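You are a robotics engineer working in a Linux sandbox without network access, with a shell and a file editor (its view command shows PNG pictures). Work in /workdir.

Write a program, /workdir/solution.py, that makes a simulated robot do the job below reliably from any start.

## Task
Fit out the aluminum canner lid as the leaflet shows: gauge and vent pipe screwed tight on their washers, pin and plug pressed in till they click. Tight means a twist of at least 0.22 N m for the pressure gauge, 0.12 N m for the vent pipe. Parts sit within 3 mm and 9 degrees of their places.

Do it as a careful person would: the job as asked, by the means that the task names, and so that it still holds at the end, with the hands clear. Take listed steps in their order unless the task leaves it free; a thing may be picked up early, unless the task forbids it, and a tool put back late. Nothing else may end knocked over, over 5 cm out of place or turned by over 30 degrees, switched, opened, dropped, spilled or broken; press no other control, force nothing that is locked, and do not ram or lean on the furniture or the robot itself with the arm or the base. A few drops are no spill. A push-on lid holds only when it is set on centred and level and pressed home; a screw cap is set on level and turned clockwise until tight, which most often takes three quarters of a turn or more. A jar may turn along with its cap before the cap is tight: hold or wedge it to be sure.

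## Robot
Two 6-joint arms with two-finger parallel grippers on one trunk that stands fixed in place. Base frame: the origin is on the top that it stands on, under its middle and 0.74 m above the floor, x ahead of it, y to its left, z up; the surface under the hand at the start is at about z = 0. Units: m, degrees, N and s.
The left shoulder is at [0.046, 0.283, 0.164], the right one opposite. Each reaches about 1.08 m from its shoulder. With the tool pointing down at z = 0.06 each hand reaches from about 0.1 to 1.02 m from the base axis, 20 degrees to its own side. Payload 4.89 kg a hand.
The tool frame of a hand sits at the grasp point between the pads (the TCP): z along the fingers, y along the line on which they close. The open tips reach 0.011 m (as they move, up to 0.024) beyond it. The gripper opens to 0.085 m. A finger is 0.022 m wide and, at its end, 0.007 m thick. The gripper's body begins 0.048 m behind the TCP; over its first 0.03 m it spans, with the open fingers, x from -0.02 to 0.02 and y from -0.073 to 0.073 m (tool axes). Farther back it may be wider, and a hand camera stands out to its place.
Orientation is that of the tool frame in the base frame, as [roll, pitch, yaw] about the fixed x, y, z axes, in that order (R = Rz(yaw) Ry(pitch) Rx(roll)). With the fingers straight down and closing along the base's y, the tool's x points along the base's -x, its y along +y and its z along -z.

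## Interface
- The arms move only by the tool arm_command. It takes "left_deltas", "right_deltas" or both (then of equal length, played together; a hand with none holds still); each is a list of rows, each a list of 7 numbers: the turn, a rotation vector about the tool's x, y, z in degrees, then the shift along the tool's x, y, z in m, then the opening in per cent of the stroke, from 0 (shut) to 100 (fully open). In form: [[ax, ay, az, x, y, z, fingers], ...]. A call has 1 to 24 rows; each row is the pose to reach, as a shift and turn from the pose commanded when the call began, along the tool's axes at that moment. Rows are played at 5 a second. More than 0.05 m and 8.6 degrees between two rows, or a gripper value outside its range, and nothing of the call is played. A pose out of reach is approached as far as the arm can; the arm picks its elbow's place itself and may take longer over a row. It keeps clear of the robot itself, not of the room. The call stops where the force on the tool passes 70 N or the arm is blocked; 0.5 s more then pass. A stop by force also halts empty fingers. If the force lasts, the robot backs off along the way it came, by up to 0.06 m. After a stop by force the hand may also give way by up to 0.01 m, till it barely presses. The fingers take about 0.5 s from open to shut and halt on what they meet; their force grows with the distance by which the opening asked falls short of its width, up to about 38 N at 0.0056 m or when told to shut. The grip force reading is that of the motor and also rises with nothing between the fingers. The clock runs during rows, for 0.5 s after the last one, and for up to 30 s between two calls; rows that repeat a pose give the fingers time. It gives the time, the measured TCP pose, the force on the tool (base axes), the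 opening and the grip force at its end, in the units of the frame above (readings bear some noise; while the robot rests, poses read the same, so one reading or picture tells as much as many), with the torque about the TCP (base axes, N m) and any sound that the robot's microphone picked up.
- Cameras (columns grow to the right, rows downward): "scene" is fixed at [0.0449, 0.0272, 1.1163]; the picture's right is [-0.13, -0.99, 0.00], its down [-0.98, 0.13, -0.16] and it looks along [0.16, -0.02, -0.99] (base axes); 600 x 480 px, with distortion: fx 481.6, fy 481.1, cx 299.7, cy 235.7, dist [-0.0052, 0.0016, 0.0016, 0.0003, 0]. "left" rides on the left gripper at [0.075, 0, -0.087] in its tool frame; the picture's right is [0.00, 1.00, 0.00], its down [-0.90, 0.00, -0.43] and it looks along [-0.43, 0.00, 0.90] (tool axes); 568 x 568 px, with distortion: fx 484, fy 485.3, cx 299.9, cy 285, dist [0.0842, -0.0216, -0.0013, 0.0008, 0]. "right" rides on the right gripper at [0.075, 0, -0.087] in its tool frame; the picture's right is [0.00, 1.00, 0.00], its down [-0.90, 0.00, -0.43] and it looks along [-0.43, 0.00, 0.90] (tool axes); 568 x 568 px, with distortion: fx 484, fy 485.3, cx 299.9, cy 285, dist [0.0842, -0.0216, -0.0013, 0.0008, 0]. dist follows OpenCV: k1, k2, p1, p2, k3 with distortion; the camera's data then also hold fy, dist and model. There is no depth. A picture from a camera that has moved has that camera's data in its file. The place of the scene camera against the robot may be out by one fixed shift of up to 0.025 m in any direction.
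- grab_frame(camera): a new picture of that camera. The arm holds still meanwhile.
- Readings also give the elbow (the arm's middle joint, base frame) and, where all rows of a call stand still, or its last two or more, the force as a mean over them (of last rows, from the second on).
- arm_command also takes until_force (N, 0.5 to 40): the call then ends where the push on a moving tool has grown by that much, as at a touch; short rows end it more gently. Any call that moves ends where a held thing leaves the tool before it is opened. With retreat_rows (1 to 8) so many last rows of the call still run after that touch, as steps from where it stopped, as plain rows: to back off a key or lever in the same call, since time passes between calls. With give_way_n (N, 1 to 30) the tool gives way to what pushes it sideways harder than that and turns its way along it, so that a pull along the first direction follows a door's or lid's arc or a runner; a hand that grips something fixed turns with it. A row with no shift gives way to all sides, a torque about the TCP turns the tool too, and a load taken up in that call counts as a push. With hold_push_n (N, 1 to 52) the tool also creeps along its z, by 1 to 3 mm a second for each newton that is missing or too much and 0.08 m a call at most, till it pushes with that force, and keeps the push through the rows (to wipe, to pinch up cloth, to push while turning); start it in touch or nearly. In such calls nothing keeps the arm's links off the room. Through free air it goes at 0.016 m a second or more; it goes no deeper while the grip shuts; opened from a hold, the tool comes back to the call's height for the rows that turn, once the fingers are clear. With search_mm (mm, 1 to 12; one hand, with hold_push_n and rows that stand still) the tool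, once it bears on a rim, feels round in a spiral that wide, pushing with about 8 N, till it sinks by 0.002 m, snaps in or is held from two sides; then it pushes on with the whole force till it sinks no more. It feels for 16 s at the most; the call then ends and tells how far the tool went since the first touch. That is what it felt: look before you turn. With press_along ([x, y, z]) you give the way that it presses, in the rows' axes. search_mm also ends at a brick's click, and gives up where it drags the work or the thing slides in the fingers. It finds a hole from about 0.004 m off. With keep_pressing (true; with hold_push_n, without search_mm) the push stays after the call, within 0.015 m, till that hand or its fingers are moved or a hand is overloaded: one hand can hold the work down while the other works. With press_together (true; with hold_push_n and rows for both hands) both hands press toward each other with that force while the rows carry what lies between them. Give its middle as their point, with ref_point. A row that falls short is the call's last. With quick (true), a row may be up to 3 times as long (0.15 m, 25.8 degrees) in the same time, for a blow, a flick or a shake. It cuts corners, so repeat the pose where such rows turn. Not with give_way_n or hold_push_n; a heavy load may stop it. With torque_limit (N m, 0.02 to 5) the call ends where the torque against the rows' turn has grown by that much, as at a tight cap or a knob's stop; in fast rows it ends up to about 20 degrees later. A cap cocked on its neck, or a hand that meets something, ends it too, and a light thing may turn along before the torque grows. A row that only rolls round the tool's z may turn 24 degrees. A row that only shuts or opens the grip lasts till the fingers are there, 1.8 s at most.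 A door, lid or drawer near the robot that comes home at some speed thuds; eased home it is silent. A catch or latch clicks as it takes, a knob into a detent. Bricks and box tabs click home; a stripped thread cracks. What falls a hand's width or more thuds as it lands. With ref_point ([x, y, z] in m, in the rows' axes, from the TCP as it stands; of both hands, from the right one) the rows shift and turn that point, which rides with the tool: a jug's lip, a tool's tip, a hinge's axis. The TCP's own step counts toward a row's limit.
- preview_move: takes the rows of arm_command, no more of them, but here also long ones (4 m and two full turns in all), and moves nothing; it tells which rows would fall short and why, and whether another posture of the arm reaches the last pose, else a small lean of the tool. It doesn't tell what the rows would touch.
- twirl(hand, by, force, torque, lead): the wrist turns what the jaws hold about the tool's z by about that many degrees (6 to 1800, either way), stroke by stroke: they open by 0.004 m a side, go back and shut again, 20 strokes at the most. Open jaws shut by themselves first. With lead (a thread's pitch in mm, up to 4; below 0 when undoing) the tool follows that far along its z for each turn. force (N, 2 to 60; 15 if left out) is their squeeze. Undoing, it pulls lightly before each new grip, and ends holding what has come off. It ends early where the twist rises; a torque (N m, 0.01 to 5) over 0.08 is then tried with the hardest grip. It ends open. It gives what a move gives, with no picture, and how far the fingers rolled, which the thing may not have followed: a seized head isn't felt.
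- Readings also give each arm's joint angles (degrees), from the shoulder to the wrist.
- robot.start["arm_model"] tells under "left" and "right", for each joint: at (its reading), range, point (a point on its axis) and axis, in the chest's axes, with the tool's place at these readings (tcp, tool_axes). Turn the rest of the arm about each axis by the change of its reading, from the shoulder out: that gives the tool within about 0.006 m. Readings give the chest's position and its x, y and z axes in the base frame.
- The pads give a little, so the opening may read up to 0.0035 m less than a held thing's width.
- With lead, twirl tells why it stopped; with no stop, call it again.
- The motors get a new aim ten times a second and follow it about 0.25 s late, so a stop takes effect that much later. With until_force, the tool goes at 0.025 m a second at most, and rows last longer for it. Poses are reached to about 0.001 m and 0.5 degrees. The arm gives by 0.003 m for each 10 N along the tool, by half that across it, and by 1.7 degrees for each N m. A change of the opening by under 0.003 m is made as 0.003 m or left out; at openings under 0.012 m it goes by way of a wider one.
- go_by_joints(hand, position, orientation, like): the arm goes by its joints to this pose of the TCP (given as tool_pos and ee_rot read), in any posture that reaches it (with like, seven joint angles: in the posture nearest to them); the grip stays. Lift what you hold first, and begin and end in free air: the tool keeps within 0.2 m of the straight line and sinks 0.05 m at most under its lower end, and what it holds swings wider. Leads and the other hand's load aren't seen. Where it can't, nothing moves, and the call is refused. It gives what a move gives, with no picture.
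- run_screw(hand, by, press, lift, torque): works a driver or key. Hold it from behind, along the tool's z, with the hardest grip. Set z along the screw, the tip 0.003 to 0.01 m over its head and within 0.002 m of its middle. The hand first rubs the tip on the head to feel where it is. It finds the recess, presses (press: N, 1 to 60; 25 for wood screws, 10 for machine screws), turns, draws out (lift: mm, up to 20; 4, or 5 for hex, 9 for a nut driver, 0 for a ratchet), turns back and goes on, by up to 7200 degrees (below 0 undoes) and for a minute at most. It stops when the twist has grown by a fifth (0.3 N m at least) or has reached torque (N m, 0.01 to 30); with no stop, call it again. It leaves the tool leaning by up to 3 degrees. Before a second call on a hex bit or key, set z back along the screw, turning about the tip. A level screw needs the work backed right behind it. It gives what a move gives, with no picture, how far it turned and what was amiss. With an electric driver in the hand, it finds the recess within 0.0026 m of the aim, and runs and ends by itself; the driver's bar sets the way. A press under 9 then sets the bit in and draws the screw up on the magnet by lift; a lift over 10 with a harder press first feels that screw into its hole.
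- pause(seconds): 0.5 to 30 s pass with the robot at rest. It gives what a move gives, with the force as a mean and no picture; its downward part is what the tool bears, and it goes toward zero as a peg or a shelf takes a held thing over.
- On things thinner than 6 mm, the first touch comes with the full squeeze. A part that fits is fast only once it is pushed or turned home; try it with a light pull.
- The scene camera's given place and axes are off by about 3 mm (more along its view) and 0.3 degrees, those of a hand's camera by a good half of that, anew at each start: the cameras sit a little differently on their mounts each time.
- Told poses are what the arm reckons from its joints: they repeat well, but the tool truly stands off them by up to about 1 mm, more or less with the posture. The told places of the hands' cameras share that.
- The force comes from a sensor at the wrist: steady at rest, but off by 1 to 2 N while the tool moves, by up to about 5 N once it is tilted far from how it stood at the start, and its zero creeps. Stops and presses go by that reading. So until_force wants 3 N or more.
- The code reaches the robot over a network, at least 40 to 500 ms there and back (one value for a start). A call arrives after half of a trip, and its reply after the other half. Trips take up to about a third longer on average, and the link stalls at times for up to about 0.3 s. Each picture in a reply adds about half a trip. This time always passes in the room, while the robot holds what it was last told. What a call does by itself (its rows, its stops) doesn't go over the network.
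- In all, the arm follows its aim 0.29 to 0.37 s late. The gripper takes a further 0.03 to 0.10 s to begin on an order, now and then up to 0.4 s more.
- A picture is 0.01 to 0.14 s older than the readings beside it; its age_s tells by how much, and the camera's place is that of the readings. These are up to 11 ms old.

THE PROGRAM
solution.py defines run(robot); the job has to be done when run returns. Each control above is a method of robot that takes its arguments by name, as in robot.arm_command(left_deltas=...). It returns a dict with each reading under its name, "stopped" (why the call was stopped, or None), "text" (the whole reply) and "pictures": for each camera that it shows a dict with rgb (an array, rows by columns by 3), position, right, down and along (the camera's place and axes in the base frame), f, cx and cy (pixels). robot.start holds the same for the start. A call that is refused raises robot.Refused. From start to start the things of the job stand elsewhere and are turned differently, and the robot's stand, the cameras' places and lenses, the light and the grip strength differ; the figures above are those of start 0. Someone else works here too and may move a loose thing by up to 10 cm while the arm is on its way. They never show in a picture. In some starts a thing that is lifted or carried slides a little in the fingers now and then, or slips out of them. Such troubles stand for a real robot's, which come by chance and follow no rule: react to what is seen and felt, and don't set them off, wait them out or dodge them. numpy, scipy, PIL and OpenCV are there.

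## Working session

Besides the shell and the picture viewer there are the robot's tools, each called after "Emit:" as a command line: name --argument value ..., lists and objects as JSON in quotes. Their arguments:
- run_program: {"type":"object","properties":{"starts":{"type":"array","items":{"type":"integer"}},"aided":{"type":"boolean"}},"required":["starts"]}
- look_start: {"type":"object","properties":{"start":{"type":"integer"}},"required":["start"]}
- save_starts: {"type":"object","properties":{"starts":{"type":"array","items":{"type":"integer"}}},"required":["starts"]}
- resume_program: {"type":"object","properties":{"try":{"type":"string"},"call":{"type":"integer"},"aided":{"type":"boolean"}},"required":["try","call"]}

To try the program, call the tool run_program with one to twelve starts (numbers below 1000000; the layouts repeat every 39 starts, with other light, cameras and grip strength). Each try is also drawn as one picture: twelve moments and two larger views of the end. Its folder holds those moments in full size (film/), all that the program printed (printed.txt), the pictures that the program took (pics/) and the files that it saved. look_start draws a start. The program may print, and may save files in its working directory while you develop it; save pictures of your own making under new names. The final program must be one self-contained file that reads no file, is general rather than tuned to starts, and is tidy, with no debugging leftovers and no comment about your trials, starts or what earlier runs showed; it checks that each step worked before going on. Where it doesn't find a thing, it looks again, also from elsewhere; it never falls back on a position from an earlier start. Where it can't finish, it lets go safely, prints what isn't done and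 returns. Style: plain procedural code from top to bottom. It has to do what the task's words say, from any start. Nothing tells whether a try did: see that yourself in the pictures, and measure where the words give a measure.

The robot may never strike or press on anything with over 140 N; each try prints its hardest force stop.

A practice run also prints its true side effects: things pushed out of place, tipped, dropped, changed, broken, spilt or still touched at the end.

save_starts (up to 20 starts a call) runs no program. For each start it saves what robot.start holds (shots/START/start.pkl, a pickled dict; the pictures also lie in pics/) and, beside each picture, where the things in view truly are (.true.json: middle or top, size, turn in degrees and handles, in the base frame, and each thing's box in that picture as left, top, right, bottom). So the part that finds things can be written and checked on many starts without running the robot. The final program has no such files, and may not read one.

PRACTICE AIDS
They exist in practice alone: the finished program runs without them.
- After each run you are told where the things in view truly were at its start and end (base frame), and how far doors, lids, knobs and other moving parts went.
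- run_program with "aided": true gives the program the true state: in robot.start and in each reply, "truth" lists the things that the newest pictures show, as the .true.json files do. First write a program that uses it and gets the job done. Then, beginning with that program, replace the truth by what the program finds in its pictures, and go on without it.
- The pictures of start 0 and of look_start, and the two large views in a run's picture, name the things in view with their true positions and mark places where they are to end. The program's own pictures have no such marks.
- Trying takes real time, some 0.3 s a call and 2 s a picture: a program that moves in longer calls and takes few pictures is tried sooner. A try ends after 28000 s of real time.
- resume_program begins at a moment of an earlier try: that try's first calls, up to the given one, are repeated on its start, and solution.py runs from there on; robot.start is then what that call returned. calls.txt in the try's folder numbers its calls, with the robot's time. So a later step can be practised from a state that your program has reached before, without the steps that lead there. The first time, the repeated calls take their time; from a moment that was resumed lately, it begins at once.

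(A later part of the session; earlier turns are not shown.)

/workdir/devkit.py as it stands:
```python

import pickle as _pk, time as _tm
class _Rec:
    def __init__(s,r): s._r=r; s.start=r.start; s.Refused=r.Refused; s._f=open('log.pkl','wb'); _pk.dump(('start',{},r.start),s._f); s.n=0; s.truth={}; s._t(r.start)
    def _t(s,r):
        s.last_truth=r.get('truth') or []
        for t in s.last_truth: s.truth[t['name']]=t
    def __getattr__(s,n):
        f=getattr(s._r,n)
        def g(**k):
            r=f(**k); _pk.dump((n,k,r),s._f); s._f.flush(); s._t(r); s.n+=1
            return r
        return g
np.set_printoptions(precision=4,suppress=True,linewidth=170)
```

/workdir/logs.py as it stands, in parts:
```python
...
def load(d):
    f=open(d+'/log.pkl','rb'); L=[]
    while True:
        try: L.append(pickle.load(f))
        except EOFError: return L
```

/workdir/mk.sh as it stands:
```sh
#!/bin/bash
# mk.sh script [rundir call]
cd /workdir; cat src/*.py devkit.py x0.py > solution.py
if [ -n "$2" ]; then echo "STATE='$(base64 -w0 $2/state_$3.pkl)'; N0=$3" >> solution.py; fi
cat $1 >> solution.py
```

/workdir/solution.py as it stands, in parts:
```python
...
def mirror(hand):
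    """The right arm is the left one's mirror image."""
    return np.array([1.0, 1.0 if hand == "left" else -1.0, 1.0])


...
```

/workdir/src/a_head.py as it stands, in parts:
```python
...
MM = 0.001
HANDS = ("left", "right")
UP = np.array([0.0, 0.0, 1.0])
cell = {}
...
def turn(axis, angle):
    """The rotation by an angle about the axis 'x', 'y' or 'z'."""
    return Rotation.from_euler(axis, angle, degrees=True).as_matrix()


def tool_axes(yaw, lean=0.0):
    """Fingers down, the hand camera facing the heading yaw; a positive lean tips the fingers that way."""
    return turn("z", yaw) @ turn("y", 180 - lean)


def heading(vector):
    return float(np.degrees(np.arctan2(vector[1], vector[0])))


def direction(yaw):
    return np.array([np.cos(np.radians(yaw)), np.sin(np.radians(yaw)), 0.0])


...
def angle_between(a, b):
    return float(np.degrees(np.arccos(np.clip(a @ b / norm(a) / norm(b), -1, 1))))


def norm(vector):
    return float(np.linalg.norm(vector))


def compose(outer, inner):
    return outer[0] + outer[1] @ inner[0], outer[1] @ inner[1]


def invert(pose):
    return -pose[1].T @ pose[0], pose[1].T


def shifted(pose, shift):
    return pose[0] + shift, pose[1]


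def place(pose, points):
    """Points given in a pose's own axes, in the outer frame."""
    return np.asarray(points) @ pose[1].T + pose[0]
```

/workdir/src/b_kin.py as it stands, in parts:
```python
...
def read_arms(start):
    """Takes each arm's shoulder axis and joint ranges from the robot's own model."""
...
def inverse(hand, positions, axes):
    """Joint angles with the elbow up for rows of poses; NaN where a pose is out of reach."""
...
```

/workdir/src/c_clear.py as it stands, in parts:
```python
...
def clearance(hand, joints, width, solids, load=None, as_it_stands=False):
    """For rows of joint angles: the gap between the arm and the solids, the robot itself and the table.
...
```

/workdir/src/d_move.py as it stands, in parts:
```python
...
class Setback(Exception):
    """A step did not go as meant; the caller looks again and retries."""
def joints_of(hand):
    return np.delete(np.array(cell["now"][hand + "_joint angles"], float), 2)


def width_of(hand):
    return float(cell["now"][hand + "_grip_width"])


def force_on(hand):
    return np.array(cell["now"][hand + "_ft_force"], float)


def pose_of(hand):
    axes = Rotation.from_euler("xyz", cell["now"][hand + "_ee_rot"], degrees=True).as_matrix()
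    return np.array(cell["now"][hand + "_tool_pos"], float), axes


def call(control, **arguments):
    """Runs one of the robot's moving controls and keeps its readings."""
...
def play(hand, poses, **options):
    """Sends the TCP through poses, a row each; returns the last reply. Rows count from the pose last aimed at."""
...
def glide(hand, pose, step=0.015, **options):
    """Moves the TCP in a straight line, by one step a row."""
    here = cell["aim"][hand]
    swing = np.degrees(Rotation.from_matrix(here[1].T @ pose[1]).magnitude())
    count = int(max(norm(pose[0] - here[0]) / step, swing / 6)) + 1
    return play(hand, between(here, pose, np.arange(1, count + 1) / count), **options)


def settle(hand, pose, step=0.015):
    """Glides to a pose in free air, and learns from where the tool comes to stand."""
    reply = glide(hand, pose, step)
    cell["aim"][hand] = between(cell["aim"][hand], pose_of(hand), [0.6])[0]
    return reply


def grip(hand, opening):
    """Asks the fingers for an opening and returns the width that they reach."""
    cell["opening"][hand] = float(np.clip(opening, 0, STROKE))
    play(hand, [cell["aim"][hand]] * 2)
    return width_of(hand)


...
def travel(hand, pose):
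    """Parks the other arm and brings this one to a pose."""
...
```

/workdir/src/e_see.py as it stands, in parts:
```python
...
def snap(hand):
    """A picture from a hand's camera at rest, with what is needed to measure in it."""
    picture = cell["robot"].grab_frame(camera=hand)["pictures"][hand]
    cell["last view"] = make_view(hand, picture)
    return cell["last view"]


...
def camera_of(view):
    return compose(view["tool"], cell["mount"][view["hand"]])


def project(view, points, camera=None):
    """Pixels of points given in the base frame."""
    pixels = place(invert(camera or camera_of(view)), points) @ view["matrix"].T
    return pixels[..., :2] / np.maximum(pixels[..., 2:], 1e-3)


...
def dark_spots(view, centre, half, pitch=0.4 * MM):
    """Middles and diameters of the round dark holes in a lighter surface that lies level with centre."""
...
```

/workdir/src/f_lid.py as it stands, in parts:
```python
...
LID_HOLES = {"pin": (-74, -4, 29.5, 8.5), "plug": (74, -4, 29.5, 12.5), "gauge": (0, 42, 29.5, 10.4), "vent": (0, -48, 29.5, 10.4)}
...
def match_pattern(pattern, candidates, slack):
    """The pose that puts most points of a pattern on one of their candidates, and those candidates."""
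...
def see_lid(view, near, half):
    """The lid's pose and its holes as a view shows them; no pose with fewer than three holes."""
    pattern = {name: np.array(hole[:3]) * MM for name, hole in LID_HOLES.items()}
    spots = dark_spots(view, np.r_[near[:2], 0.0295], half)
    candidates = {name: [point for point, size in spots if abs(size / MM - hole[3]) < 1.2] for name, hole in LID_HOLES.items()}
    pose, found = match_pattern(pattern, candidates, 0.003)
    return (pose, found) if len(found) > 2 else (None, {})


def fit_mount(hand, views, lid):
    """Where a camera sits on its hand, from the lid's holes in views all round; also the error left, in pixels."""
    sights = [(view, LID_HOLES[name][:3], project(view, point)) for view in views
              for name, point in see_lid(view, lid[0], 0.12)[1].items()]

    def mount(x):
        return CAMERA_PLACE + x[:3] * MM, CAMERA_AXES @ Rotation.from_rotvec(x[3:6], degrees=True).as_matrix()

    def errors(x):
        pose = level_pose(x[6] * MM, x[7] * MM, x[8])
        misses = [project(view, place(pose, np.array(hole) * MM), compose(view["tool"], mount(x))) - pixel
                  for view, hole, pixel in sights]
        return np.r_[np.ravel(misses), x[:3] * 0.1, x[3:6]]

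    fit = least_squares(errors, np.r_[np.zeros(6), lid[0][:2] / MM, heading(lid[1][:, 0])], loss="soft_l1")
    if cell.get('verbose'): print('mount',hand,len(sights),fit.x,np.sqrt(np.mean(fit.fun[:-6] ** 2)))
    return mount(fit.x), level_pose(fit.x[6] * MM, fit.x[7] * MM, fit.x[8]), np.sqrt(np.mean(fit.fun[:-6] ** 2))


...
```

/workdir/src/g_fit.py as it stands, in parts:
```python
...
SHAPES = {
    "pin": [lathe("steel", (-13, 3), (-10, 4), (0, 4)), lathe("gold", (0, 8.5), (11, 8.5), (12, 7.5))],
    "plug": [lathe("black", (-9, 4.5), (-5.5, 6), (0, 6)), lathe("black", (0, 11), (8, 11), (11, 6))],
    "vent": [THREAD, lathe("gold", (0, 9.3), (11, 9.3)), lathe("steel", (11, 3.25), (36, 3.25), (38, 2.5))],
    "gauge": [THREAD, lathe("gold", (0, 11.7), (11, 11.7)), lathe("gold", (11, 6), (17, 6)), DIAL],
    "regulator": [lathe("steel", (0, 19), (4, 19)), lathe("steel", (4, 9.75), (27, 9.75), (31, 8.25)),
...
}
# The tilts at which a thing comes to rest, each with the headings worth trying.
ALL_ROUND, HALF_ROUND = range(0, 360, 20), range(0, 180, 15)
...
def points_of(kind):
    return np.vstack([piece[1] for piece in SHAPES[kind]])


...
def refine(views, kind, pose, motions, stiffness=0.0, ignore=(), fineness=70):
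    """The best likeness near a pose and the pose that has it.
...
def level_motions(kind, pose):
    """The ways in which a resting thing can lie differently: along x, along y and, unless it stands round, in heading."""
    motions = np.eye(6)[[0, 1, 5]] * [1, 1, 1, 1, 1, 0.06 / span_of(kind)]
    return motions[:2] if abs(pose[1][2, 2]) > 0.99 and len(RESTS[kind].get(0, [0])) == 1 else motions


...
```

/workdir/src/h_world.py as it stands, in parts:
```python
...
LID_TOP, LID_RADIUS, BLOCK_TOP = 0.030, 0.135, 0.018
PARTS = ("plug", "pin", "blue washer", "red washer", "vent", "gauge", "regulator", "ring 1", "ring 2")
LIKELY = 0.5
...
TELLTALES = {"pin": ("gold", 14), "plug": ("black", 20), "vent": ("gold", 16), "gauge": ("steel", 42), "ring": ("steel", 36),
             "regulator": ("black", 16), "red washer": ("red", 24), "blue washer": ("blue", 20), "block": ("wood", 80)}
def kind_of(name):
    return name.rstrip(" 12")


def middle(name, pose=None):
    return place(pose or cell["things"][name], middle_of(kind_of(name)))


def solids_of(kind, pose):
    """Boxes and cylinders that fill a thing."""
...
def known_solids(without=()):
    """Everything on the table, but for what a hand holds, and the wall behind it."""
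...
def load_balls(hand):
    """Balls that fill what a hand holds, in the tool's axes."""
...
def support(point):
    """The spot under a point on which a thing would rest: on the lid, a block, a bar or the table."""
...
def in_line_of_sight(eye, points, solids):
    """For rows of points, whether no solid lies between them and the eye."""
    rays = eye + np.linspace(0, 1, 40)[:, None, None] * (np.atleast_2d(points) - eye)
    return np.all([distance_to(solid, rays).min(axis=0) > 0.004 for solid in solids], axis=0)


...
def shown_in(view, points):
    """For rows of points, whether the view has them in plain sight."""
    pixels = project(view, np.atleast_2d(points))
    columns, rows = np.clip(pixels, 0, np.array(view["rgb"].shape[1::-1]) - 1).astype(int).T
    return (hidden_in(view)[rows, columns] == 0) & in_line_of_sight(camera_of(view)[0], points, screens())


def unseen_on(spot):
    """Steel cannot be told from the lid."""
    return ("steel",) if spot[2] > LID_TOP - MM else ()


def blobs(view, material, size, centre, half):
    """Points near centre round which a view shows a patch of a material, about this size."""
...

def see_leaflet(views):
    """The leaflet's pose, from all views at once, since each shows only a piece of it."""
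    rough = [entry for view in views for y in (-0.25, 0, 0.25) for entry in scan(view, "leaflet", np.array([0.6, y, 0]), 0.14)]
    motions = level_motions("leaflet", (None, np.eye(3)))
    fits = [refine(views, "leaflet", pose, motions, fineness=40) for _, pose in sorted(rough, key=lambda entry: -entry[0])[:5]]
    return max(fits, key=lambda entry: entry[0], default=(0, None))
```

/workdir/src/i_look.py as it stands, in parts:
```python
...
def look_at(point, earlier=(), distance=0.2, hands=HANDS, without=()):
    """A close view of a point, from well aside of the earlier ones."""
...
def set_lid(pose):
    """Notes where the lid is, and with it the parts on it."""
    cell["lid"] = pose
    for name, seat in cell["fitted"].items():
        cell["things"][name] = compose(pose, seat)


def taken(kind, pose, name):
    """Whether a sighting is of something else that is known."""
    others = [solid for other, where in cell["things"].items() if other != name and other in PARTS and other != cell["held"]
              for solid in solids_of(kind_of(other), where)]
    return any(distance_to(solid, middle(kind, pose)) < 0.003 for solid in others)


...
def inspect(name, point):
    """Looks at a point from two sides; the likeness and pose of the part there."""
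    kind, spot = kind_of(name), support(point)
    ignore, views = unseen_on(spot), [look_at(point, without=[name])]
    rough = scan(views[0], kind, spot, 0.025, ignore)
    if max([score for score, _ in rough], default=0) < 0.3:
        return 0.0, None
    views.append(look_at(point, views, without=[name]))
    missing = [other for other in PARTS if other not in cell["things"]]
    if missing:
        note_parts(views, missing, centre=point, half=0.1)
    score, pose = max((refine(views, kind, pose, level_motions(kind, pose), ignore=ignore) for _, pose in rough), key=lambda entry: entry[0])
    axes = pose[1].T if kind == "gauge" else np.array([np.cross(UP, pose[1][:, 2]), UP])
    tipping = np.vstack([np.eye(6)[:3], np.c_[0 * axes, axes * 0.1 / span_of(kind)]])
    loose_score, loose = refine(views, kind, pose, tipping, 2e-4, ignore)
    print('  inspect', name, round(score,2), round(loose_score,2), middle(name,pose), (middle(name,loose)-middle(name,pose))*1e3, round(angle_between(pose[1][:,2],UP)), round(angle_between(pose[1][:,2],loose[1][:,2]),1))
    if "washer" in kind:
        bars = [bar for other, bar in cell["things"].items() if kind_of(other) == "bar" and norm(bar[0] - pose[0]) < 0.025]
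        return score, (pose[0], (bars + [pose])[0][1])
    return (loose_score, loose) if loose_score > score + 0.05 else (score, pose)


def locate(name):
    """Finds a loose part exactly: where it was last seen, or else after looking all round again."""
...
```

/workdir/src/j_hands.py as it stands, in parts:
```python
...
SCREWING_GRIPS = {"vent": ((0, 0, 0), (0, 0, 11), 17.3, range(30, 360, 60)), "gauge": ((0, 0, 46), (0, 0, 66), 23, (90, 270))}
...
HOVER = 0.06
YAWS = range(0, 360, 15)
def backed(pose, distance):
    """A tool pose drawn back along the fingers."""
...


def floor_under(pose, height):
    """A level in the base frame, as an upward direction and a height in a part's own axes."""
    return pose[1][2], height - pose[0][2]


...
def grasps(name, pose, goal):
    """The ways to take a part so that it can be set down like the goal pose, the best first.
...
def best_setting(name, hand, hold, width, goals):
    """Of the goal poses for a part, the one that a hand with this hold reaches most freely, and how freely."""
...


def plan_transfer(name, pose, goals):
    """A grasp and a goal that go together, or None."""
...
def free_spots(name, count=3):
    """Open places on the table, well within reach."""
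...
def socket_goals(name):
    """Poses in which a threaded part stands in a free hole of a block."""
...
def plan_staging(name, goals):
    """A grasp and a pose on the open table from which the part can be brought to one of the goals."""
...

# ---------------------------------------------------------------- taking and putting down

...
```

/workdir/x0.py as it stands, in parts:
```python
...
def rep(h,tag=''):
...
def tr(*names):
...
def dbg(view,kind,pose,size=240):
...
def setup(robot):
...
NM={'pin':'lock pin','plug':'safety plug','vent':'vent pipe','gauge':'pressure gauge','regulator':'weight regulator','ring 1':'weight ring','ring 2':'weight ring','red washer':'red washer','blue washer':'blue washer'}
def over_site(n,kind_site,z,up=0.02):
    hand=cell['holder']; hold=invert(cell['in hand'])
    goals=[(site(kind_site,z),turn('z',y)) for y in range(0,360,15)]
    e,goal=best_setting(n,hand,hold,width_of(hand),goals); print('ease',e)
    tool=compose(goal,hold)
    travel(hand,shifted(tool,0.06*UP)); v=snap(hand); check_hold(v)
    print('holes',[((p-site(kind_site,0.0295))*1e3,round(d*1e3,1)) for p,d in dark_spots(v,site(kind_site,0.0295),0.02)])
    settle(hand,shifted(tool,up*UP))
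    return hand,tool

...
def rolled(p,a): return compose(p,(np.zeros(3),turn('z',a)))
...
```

View /workdir/v/a.png

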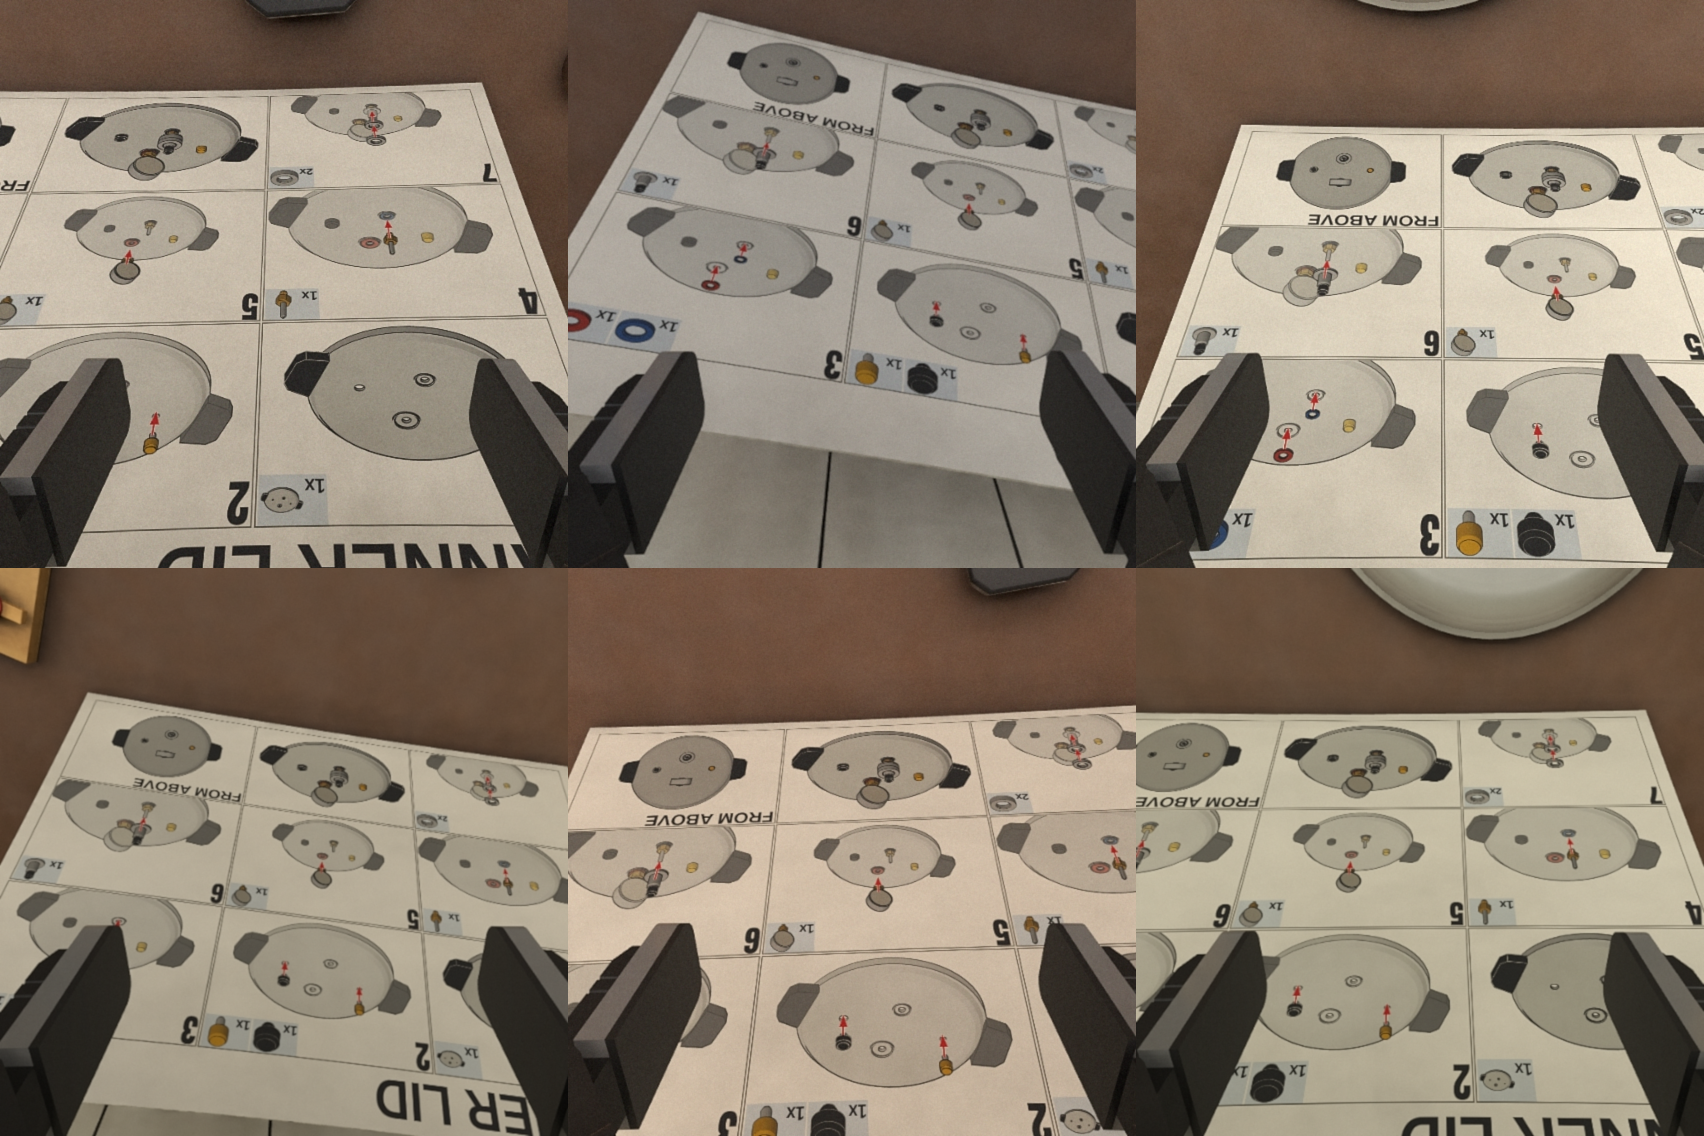

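```bash
cd /workdir && for d in runs/02[2-6]*; do echo $d; grep -n "gauge" $d/printed.txt | head -12 | cut -c1-170; done; cat logs.py; ls runs
```

```text
runs/022_start1
40:  inspect gauge 0.87 0.89 [0.283 0.299 0.012] [ 0.369  0.059 -1.633] 90 0.3
41:  pick gauge left 0.88 [ 0.119 -0.76   0.   ] lean 10 open 0.066 worth 2.2
53:<run_path>.Setback: the gauge did not come up
runs/023_start1
runs/024_start1
1:  inspect gauge 0.86 0.88 [0.282 0.299 0.012] [ 0.513  0.015 -1.648] 90 0.9
2:  pick gauge right 0.88 [ 0.011 -1.064  0.   ] lean 10 open 0.066 worth 0.43
9:   TRUE pressure gauge [0.284, 0.301, 0.012] yaw -20.0 tilt 90 [0.0, 0.023]
10:  inspect gauge 0.87 0.89 [0.283 0.3   0.012] [-0.141  0.045 -1.25 ] 90 1.5
11:  pick gauge right 0.89 [-0.28  -0.525  0.   ] lean 10 open 0.066 worth 0.43
18:   TRUE pressure gauge [0.284, 0.302, 0.012] yaw -16.0 tilt 90 [0.0, 0.023]
19:  inspect gauge 0.86 0.88 [0.283 0.301 0.012] [-0.046  0.215 -1.263] 90 1.5
20:  pick gauge right 0.85 [-0.552 -0.48   0.   ] lean 20 open 0.066 worth 0.44
27:   TRUE pressure gauge [0.284, 0.303, 0.012] yaw -17.0 tilt 90 [0.0, 0.023]
28:  inspect gauge 0.87 0.88 [0.283 0.302 0.012] [-0.097  0.292 -1.065] 90 1.5
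29:  pick gauge right 0.79 [-0.606 -0.989  0.   ] lean 30 open 0.066 worth 0.47
36:   TRUE pressure gauge [0.285, 0.304, 0.012] yaw -17.0 tilt 90 [0.0, 0.023]
runs/025_start1
runs/026_start1
13:  inspect gauge 0.88 0.89 [0.282 0.299 0.012] [ 0.096 -0.222 -1.384] 90 0.9
14:  pick gauge right 0.9 [-0.061 -0.556  0.   ] lean 40 open 0.066 worth 0.32
17:  hold gauge 0.63 [ 3.178 -0.     4.408] [-0.     2.105 -0.   ] 54.5
22:  inspect gauge 0.69 0.89 [0.335 0.264 0.012] [-1.212 -1.514  6.593] 90 6.8
23:  pick gauge left 0.7 [1.108 1.729 0.   ] lean 36 open 0.066 worth 0.24
26:  hold gauge 0.6 [ 0.262 -0.     1.2  ] [-0.   -0.38  0.  ] 54.7
31:  inspect gauge 0.81 0.83 [0.33  0.197 0.048] [-0.146  0.394  1.187] 0 2.2
32:  pick gauge right 0.95 [-0.352  1.31   0.   ] lean 0 open 0.035 worth 2.85
35:  hold gauge 0.29 [ 0.519  0.    -0.114] [ 0.    -2.913  0.   ] 23.3
40:   TRUE pressure gauge [0.34, -0.071, 0.066] yaw 30.0 tilt 0 [0.025, 0.106]
import pickle
def load(d):
    f=open(d+'/log.pkl','rb'); L=[]
    while True:
        try: L.append(pickle.load(f))
        except EOFError: return L
002_start1
004_start0
005_start4
006_start1
007_start29
008_start29
009_start14
009_start17
010_start14
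010_start16
010_start17
010_start2
010_start23
010_start28
010_start30
010_start34
010_start35
010_start38
010_start4
010_start5
011_start1
012_start1
013_start1
014_start1
015_start1
016_start1
017_start1
018_start1
019_start1
020_start1
021_start1
022_start1
023_start1
024_start1
025_start1
026_start1
027_start1
```

```bash
cd /workdir && python3 - <<'E'
import logs,cv2,numpy as np
L=logs.load('runs/026_start1')
ims=[]
for i,(n,k,r) in enumerate(L):
    if n=='grab_frame':
        t=[x for x in r.get('truth') or [] if 'gauge' in x['name']]
        if t:
            im=r['pictures'][k['camera']]['rgb'][...,::-1].copy(); cv2.putText(im,f"{i} y{t[0]['yaw']} t{t[0]['tilt']}",(5,20),0,0.7,(0,255,255),2); ims.append(cv2.resize(im,None,fx=0.6,fy=0.6,interpolation=cv2.INTER_AREA))
print(len(ims)); ims=ims[-15:]
while len(ims)%5: ims.append(ims[0]*0)
cv2.imwrite('v/a.png',np.vstack([np.hstack(ims[i:i+5]) for i in range(0,len(ims),5)]))
E
```

```text
21
```

View /workdir/v/a.png

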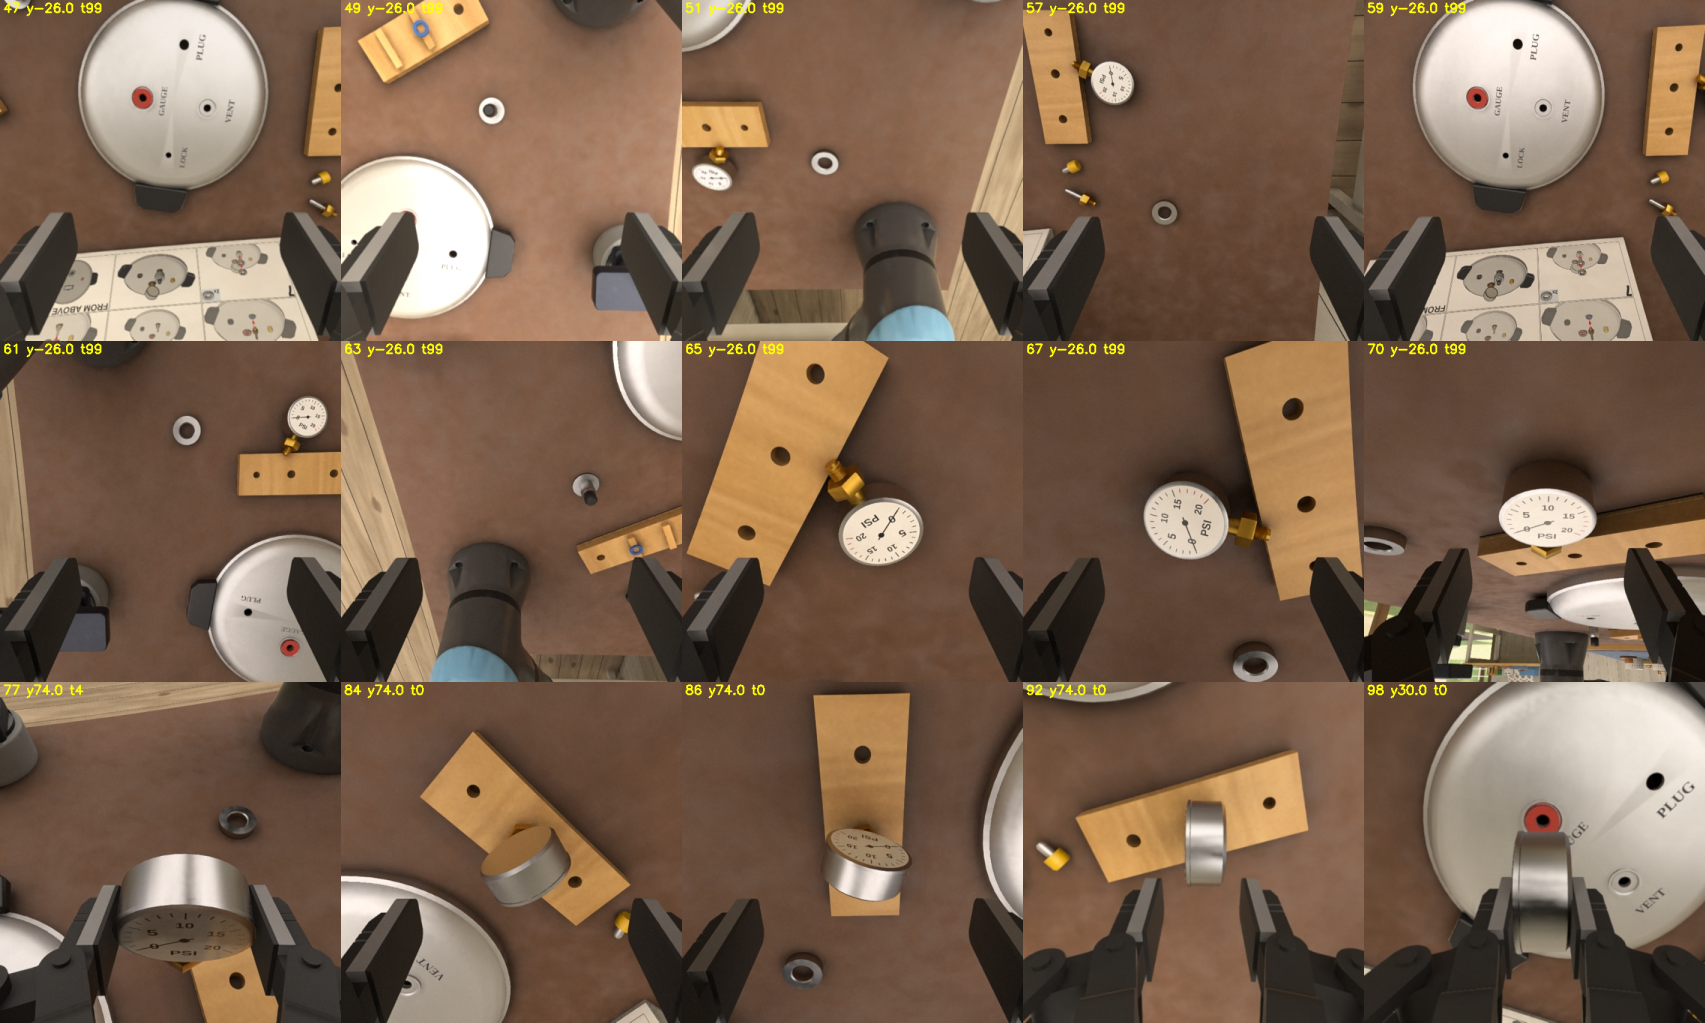

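```bash
cd /workdir && mkdir -p old && cp -r src old/src_0 && python3 - <<'E'
import re
def sub(f,a,b,n=1):
    s=open(f).read(); assert a in s,(f,a); open(f,'w').write(s.replace(a,b,n))
# lid marks
sub('src/f_lid.py','''    """The lid's pose and its holes as a view shows them; no pose with fewer than three holes."""
''','''    """The lid's pose and its marks as a view shows them: three holes at least, where a fitted pin or plug counts double."""
''')
sub('src/f_lid.py','''    pose, found = match_pattern(pattern, candidates, 0.003)
    return (pose, found) if len(found) > 2 else (None, {})
''','''    heads = {"pin", "plug"} & set(cell["fitted"])
    for name in heads:
        material, size = TELLTALES[name]
        points = blobs(view, material, size * MM, np.r_[near[:2], LID_TOP + 0.008], half)
        fits = [see_seated([view], name, (np.r_[point[:2], LID_TOP], np.eye(3))) for point in points]
        candidates[name] = [pose[0] for score, pose in fits if score > LIKELY]
    pose, found = match_pattern(pattern, candidates, 0.003)
    return (pose, found) if len(found) + len(heads & set(found)) > 2 else (None, {})
''')
sub('src/f_lid.py',"    if cell.get('verbose'): print('mount',hand,len(sights),fit.x,np.sqrt(np.mean(fit.fun[:-6] ** 2)))\n",
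    "    print('mount',hand,len(sights),fit.x,np.sqrt(np.mean(fit.fun[:-6] ** 2))) #D\n")
sub('src/g_fit.py','''# The tilts at which''','''SHAPES.update({"seated " + kind: [piece for piece in pieces if piece[1][:, 2].min() > -MM] for kind, pieces in SHAPES.items()})
# The tilts at which''')
sub('src/h_world.py','''def see_leaflet(views):''','''def see_seated(views, kind, pose):
    """The likeness and pose of a part that sits on the lid near a pose."""
    return refine(views, "seated " + kind, pose, np.eye(6)[:2], ignore=("steel",))


def see_leaflet(views):''')
sub('src/i_look.py',"round(angle_between(pose[1][:,2],loose[1][:,2]),1))\n","round(angle_between(pose[1][:,2],loose[1][:,2]),1)); terr(name,pose) #D\n")
s=open('src/j_hands.py').read()
i=s.index('# ---------------------------------------------------------------- taking and putting down')
open('src/j_hands.py','w').write(s[:i].rstrip()+'\n')
E
cat > src/k_take.py <<'E'


# ---------------------------------------------------------------- taking and putting down

def pick(name, grasp):
    """Takes a part, after a last look at it from just above."""
    hand, hold, width = grasp["hand"], grasp["hold"], grasp["width"]
    kind, pose = kind_of(name), cell["things"][name]
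    cell["opening"][hand] = grasp["opening"]
    travel(hand, backed(compose(pose, hold), HOVER))
    score, seen = refine([snap(hand)], kind, pose, level_motions(kind, pose), ignore=unseen_on(support(pose[0])))
    print('  pick', name, hand, round(score,2), (middle(name, seen) - middle(name))*1e3, 'lean', round(angle_between(compose(pose, hold)[1][:,2],-UP)), 'open', round(grasp['opening'],3), 'worth', round(grasp['worth'],2)); terr(name,seen) #D
    if score < 0.4 or norm(middle(name, seen) - middle(name)) > 0.005:
        raise Setback(f"the {name} is no longer where it was")
    cell["things"][name], tool = seen, compose(seen, hold)
    settle(hand, backed(tool, 0.03))
    if "washer" in kind:
        glide(hand, backed(tool, 0.004))
        there = approach(hand, backed(tool, -0.004), 0.001) < 0.007
    else:
        there = approach(hand, tool, 0.005) < 0.002
    rep(hand,f'  at {(pose_of(hand)[0]-tool[0])*1e3}') #D
    reached = grip(hand, width - (0.0015 if "washer" in kind else 0.009)) if there else 0
    for _ in range(3 if kind == "vent" and width > 0.01 else 0):
        if reached > width + 0.6 * MM:
            grip(hand, grasp["opening"])
            tool = rolled(tool, 20)
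            glide(hand, tool)
            reached = grip(hand, width - 0.009)
    rep(hand, '  gripped') #D
    if not width - 0.004 < reached < width + 0.003:
        grip(hand, grasp["opening"])
        glide(hand, backed(tool, HOVER), 0.01)
        raise Setback(f"the fingers missed the {name}")
    cell.update({"held": name, "holder": hand, "in hand": invert(grasp["later"]), "grip width": reached})
    cell["taken as"] = compose(tool, cell["in hand"])[1]
    trh('gripped') #D
    for _ in range(3):
        if not glide(hand, shifted(tool, HOVER * UP), 0.01)["stopped"]:
            break
    trh('lifted') #D
    check_grip()


def still_held():
    return cell["held"] is not None and abs(width_of(cell["holder"]) - cell["grip width"]) < 0.003


def check_grip():
    if not still_held():
        raise Setback(f"the {cell['held']} has slipped out of the fingers")


def approach(hand, goal, step=0.002):
    """Moves toward a tool pose till the tool bears on something; how far it then is from that pose.

    A touch that is felt in motion counts only if a small further push meets resistance, too.
    """
    free, way = force_on(hand), goal[0] - cell["aim"][hand][0]
    way = way / norm(way)
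    for _ in range(8):
        if not glide(hand, goal, step, until_force=3.5)["stopped"]:
            break
        touch = pose_of(hand)[0], goal[1]
        play(hand, [shifted(touch, 1.5 * MM * way)] * 2)
        push = force_on(hand) - free
        print('     touch',round((goal[0]-touch[0])@way*1e3,1),'push',push,'moved',round((pose_of(hand)[0]-touch[0])@way*1e3,1)) #D
        if push @ way < -2:
            play(hand, [touch] * 2)
            return float((goal[0] - touch[0]) @ way)
    return float((goal[0] - pose_of(hand)[0]) @ way)


def insert(tool, depth):
    """Lowers the held part into or over what takes it, to a tool pose that lies this deep; how far above that it stops.

    Where it lands on the rim, it is tried a little aside, mostly in the plane of the pads, where it may have slid.
    """
    hand = cell["holder"]
    along, across = np.cross(tool[1][:, 1], UP), tool[1][:, 1]
    travel(hand, shifted(tool, (depth + 0.02) * UP))
    for a, b in ((0, 0), (2, 0), (-2, 0), (0, 1.5), (0, -1.5), (4, 0), (-4, 0), (6, 0), (-6, 0)):
        check_grip()
        trial = shifted(tool, (a * along + b * across) * MM)
        glide(hand, (np.r_[cell["aim"][hand][0][:2], tool[0][2] + depth + 0.008], tool[1]))
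        settle(hand, shifted(trial, (depth + 0.006) * UP))
        short = approach(hand, shifted(trial, -0.004 * UP)) - 0.004
        rep(hand,f'  insert {a} {b} short {short*1e3:.1f}'); trh() #D
        if short < 0.6 * depth:
            return short
    raise Setback(f"the {cell['held']} does not go in")


def let_go(hand):
    """Opens the fingers and draws the hand back."""
    if cell["held"]:
        cell["things"][cell["held"]] = compose(pose_of(hand), cell["in hand"])
    grip(hand, max(width_of(hand), cell["grip width"] + 0.011))
    cell["held"] = None
    glide(hand, backed(cell["aim"][hand], HOVER), 0.01)


def peek(tool, target):
    """A picture from near a tool pose that shows the target past the fingers and what they hold."""
    hand, load = cell["holder"], solids_of(kind_of(cell["held"]), cell["in hand"])
    ring = target + 0.011 * np.array([direction(angle) for angle in range(0, 360, 60)])
    back, aside = np.cross(tool[1][:, 1], UP), tool[1][:, 1]
    shifts = [up * UP + along * back + across * aside for up in (0.03, 0.05, 0.08, 0.11)
              for along in (0, -0.02, 0.02, -0.04, 0.04, -0.07, 0.07) for across in (0, -0.04, 0.04, -0.07, 0.07)]
    for shift in sorted(shifts, key=norm):
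        trial = {**cell["last view"], "hand": hand, "tool": shifted(tool, shift), "width": width_of(hand)}
        blinds = [(compose(trial["tool"], pose), half) for pose, half in load]
        blinds += solids_of("gauge", cell["things"]["gauge"]) if "gauge" in cell["fitted"] else []
        if (np.abs(project(trial, ring) - 284).max() < 250 and shown_in(trial, ring).all()
                and in_line_of_sight(camera_of(trial)[0], ring, blinds).all()
                and clearance(hand, inverse(hand, *trial["tool"]), width_of(hand), known_solids(), load_balls(hand))[0] > 0.008):
            print('  peek', shift*1e3) #D
            travel(hand, trial["tool"])
            check_grip()
            return snap(hand)
    raise Setback("there is no way to see where the part goes")


def hole_near(view, point, reach):
    """The middle of the hole that a view shows within reach of a point, or None."""
    spots = [spot for spot, size in dark_spots(view, point, reach + 0.017) if size > 0.007 and norm(spot - point) < reach]
    return spots[0] if spots else None


def stand_in_block(goal):
    """Stands the held part in a block's hole."""
    name, hand, hold = cell["held"], cell["holder"], invert(cell["in hand"])
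    hole = hole_near(peek(compose(goal, hold), goal[0]), goal[0], 0.012)
    if hole is None:
        cell["holes"] = []
        raise Setback("the block's hole is not where it was")
    print('  hole',(hole-goal[0])*1e3) #D
    insert(compose((hole, goal[1]), hold), 0.011)
    let_go(hand)
    cell["things"][name] = hole, goal[1]


def lay_down(goal):
    """Puts the held part on the table."""
    name, hand = cell["held"], cell["holder"]
    tool = compose(goal, invert(cell["in hand"]))
    travel(hand, shifted(tool, 0.03 * UP))
    check_grip()
    glide(hand, shifted(tool, 0.015 * UP))
    approach(hand, shifted(tool, -0.003 * UP))
    let_go(hand)
    cell["things"][name] = goal


def put_aside():
    """Puts the held part on an open spot, the same way up as it was taken."""
    name, hand, hold = cell["held"], cell["holder"], invert(cell["in hand"])
    kind, settings = kind_of(name), []
    for spot in free_spots(name):
        position = spot - (points_of(kind) @ cell["taken as"][2]).min() * UP
        settings.append(best_setting(name, hand, hold, width_of(hand), [(position, turn("z", yaw) @ cell["taken as"]) for yaw in YAWS]))
    lay_down(max(settings, key=lambda entry: entry[0])[1])


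def fetch(name):
    """Ends with a part held so that it can be seated; on the way it may be turned and put down again."""
    for _ in range(5):
        locate(name)
        pose, threaded = cell["things"][name], name in SCREWING_GRIPS
        straight = grasps(name, pose, None) if threaded and pose[1][2, 2] > 0.98 else []
        if straight:
            return pick(name, straight[0])
        goals = socket_goals(name) if threaded else seat_goals(name)
        direct = plan_transfer(name, pose, goals)
        grasp, goal = direct or plan_staging(name, goals)
        pick(name, grasp)
        if not direct:
            lay_down(goal)
        elif threaded:
            stand_in_block(goal)
        else:
            return
    raise Setback(f"the {name} will not stand upright")
E
cat > src/l_seat.py <<'E'


# ---------------------------------------------------------------- seating the parts

# For each part: its hole, the height of its seat and how deep it goes from a first touch (mm), and the part that shows the way.
SEATS = {"plug": ("plug", 30, 9, None), "pin": ("pin", 30.5, 13, None),
         "blue washer": ("vent", 30, 6, None), "red washer": ("gauge", 30, 6, None),
         "vent": ("vent", 33, 11, "blue washer"), "gauge": ("gauge", 33, 11, "red washer"),
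         "regulator": ("vent", 50, 21, "vent"), "ring 1": ("vent", 54, 43, "regulator"), "ring 2": ("vent", 64, 33, "regulator")}
TWISTS = {"vent": 0.22, "gauge": 0.4}
PITCH = 1.0


def seat_of(name):
    """A part's pose on the lid, in the lid's axes."""
    hole, height = SEATS[name][:2]
    return np.array([*LID_HOLES[hole][:2], height]) * MM, np.eye(3)


def seat_goals(name):
    position, axes = compose(cell["lid"], seat_of(name))
    return [(position, axes @ turn("z", yaw)) for yaw in YAWS]


def find_lid():
    """Measures anew where the lid is: from right above it, or else from higher up."""
    views, hands = [], [cell["holder"]] if cell["held"] else HANDS
    for distance in (0.3, 0.45, 0.4, 0.5):
        views.append(look_at(cell["lid"][0] + LID_TOP * UP, views[-1:], distance, hands))
        pose, marks = see_lid(views[-1], cell["lid"][0], 0.22)
        print('  find_lid',list(marks),pose and (pose[0]-cell['lid'][0])*1e3) #D
        if pose:
            return set_lid(pose)
    raise Setback("the lid is not to be found")


def aim_at_seat(name):
    """The tool pose that seats the held part, after a last look at the seat."""
    hand, hold, guide = cell["holder"], invert(cell["in hand"]), SEATS[name][3]
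    for _ in range(3):
        ease, goal = best_setting(name, hand, hold, width_of(hand), seat_goals(name))
        if ease == -np.inf:
            raise Setback(f"the {name} cannot be set in place with this grip")
        if guide:
            mark = cell["things"][guide]
            view = peek(shifted(compose(goal, hold), (SEATS[name][2] - 10) * MM * UP), mark[0] + 0.04 * UP * (guide == "regulator"))
            score, seen = see_seated([view], guide, mark)
            miss = seen[0] - mark[0] if score > 0.4 else None
            print('  guide',guide,round(score,2),miss if miss is None else miss*1e3); terr(guide,seen); dbg(view,'seated '+guide,seen) #D
        else:
            mark = np.r_[goal[0][:2], 0.0295]
            hole = hole_near(peek(compose(goal, hold), mark), mark, 0.004)
            miss = None if hole is None else hole - mark
            print('  hole',miss if miss is None else miss*1e3) #D
        if miss is not None and norm(miss) < 0.0025:
            if not guide or "washer" not in guide:
                set_lid(shifted(cell["lid"], miss))
                goal = shifted(goal, miss)
            return compose(goal, hold)
        find_lid()
    raise Setback(f"the seat of the {name} is not to be seen")


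def press_home(hand, most):
    """Pushes straight down, harder with each step, till a click is heard or the push has grown to most."""
    free = force_on(hand)[2]
    for _ in range(20):
        reply = play(hand, [shifted(cell["aim"][hand], -1.5 * MM * UP)] * 2)
        rep(hand,'    press') #D
        if reply.get("heard") == "snap":
            return True
        if force_on(hand)[2] - free > most:
            break
    return False


def press_in(name, tool):
    """Presses the pin or the plug in: first as it is held, then, if need be, with the shut finger tips."""
    hand = cell["holder"]
    insert(tool, SEATS[name][2] * MM)
    clicked = press_home(hand, 50)
    glide(hand, (pose_of(hand)[0], tool[1]))
    let_go(hand)
    if not clicked:
        raise Setback(f"the {name} did not click")


def lay_on(name, tool):
    """Lowers a washer, the regulator or a ring onto its seat and lets go."""
    insert(tool, SEATS[name][2] * MM)
    let_go(cell["holder"])


def twist_of(hand):
    return float(cell["now"][hand + "_ft_torque"][2])


def screw_vent(tool):
    """Screws the vent pipe in with the robot's own strokes."""
    hand, turned = cell["holder"], 0
    insert(tool, SEATS["vent"][2] * MM)
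    for _ in range(3):
        reply = call("twirl", hand=hand, by=900, lead=PITCH, force=20, torque=TWISTS["vent"])
        cell["aim"][hand], cell["opening"][hand] = pose_of(hand), width_of(hand)
        turned += reply.get("fingers rolled", 0)
        rep(hand,'  twirl'); tr('vent pipe','aluminum lid') #D
        tight = "torque asked for" in (reply["stopped"] or "")
        if tight:
            break
    let_go(hand)
    if not tight:
        raise Setback("the vent pipe does not get tight")


def screw_gauge(tool):
    """Screws the gauge in by half turns, since its dial needs a wider opening between strokes than twirl makes."""
    hand = cell["holder"]
    insert(tool, SEATS["gauge"][2] * MM)
    tight = False
    for stroke in range(10):
        start, free = cell["aim"][hand], twist_of(hand)
        if joints_of(hand)[5] * ROLL_SENSE[hand] > -12:
            grip(hand, 0.072)
            glide(hand, rolled(start, -90)); glide(hand, rolled(start, -180))
            start = cell["aim"][hand]
            grip(hand, 0.014)
        reply = play(hand, [shifted(rolled(start, angle), -angle / 360 * PITCH * MM * UP) for angle in np.linspace(7.5, 180, 24)], torque_limit=0.12)
        rep(hand,f'  stroke {stroke} j {joints_of(hand)[5]}'); tr('pressure gauge','aluminum lid') #D
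        if reply["stopped"]:
            for _ in range(12):
                play(hand, [rolled(cell["aim"][hand], 2)] * 2)
                rep(hand,'    tighten'); tr('pressure gauge') #D
                if twist_of(hand) - free > TWISTS["gauge"]:
                    tight = True
                    break
            if tight:
                break
    let_go(hand)
    if not tight:
        raise Setback("the gauge does not get tight")


def fit(name):
    """Brings one part to its place."""
    fetch(name)
    tool = aim_at_seat(name)
    if name in ("plug", "pin"):
        press_in(name, tool)
    elif name == "vent":
        screw_vent(tool)
    elif name == "gauge":
        screw_gauge(tool)
    else:
        lay_on(name, tool)
    cell["fitted"][name] = seat_of(name)
    set_lid(cell["lid"])
    snap(cell['holder']); tr(NM[name]); print('   seat',cell['things'][name][0]) #D


def recover():
    """Frees the hands after a setback; a part that is still held is put aside."""
    if still_held():
        put_aside()
    cell["held"] = None
E
python3 - <<'E'
def sub(f,a,b,n=1):
    s=open(f).read(); assert a in s,(f,a); open(f,'w').write(s.replace(a,b,n))
sub('/workdir/src/j_hands.py','''def floor_under''','''def rolled(pose, angle):
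    """A tool pose turned about the fingers, clockwise as seen from behind."""
    return pose[0], pose[1] @ turn("z", angle)


def floor_under''')
s=open('/workdir/x0.py').read()
i=s.index('def over_site'); 
s=s[:i]+'''
def near_truth(n,p):
    c=[t for t in cell['robot'].last_truth if t['name']==NM[n]]
    return min(c,key=lambda t:norm(np.array(t['centre'])-p)) if c else None
def terr(n,pose):
    t=near_truth(n,middle(n,pose))
    if t: print('     true-belief',(np.array(t['centre'])-middle(n,pose))*1e3,'tilt',t['tilt'],round(angle_between(pose[1][:,2],UP)),'yaw',t['yaw'],round(heading(pose[1][:,0])))
def trh(tag=''):
    n=cell['held']; tool=pose_of(cell['holder']); pose=compose(tool,cell['in hand'])
    t=near_truth(n,middle(n,pose))
    if t: print('     inhand',tag,'(tool)',(np.array(t['centre'])-middle(n,pose))@tool[1]*1e3,'tilt',t['tilt'],round(angle_between(pose[1][:,2],UP)),'z',t['foot_top_z'])
ROLL_SENSE={'left':-1,'right':1}
'''
open('/workdir/x0.py','w').write(s)
E
cat > x1.py <<'E'
def run(robot):
    robot=setup(robot)
    for name in PARTS:
        if name in cell['fitted']: continue
        for attempt in range(4):
            print('=====',name,attempt,'#',robot.n,'t',cell['now']['time'])
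            try:
                recover()
                fit(name)
                break
            except Setback as trouble:
                print('SETBACK',trouble)
        else:
            return
E
python3 - <<'E'
import sys; sys.path.insert(0,'/workdir')
exec(''.join(open(f'/workdir/src/{f}').read() for f in ('a_head.py','b_kin.py')))
import pickle
st=pickle.load(open('/workdir/shots/1/start.pkl','rb')); read_arms(st)
for h in HANDS:
    R=tool_axes(0); p=np.array([0.35,0,0.1])
    print(h,inverse(h,p,R)[0][5],inverse(h,p,R@turn('z',20))[0][5], cell['range'][h][5])
E
```

```text
left 40.14592562434971 20.145925624349704 [-175.  175.]
right 40.163709398729985 60.16370939872998 [-175.  175.]
```

```bash
cd /workdir && python3 - <<'E'
s=open('src/l_seat.py').read()
i=s.index('    tight = False\n    for stroke'); j=s.index('    let_go(hand)\n    if not tight:\n        raise Setback("the gauge')
s=s[:i]+'''    tight = False
    for _ in range(10):
        start, free = cell["aim"][hand], twist_of(hand)
        room = max(160 + joints_of(hand)[5] * mirror(hand)[1], 1)
        angles = np.linspace(0, room, int(room / 7.6) + 2)[1:]
        reply = play(hand, [rolled(start, angle) for angle in angles], torque_limit=0.12)
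        rep(hand,f'  stroke {room:.0f} j {joints_of(hand)[5]}'); tr('pressure gauge','aluminum lid') #D
        for _ in range(6 if reply["stopped"] else 0):
            tight = twist_of(hand) - free > TWISTS["gauge"]
            if not tight:
                play(hand, [rolled(cell["aim"][hand], 2)] * 2)
                rep(hand,'    tighten'); tr('pressure gauge') #D
        if tight:
            break
        if not reply["stopped"] or joints_of(hand)[5] * mirror(hand)[1] < -100:
            start = cell["aim"][hand]
            grip(hand, 0.072)
            play(hand, [rolled(start, -angle) for angle in (*range(18, 181, 18), 180)])
            grip(hand, 0.014)
'''+s[j:]
open('src/l_seat.py','w').write(s)
E
./mk.sh x1.py runs/014_start1 61 && python3 -m pyflakes solution.py 2>/dev/null | head
```

```text
(no output)
```

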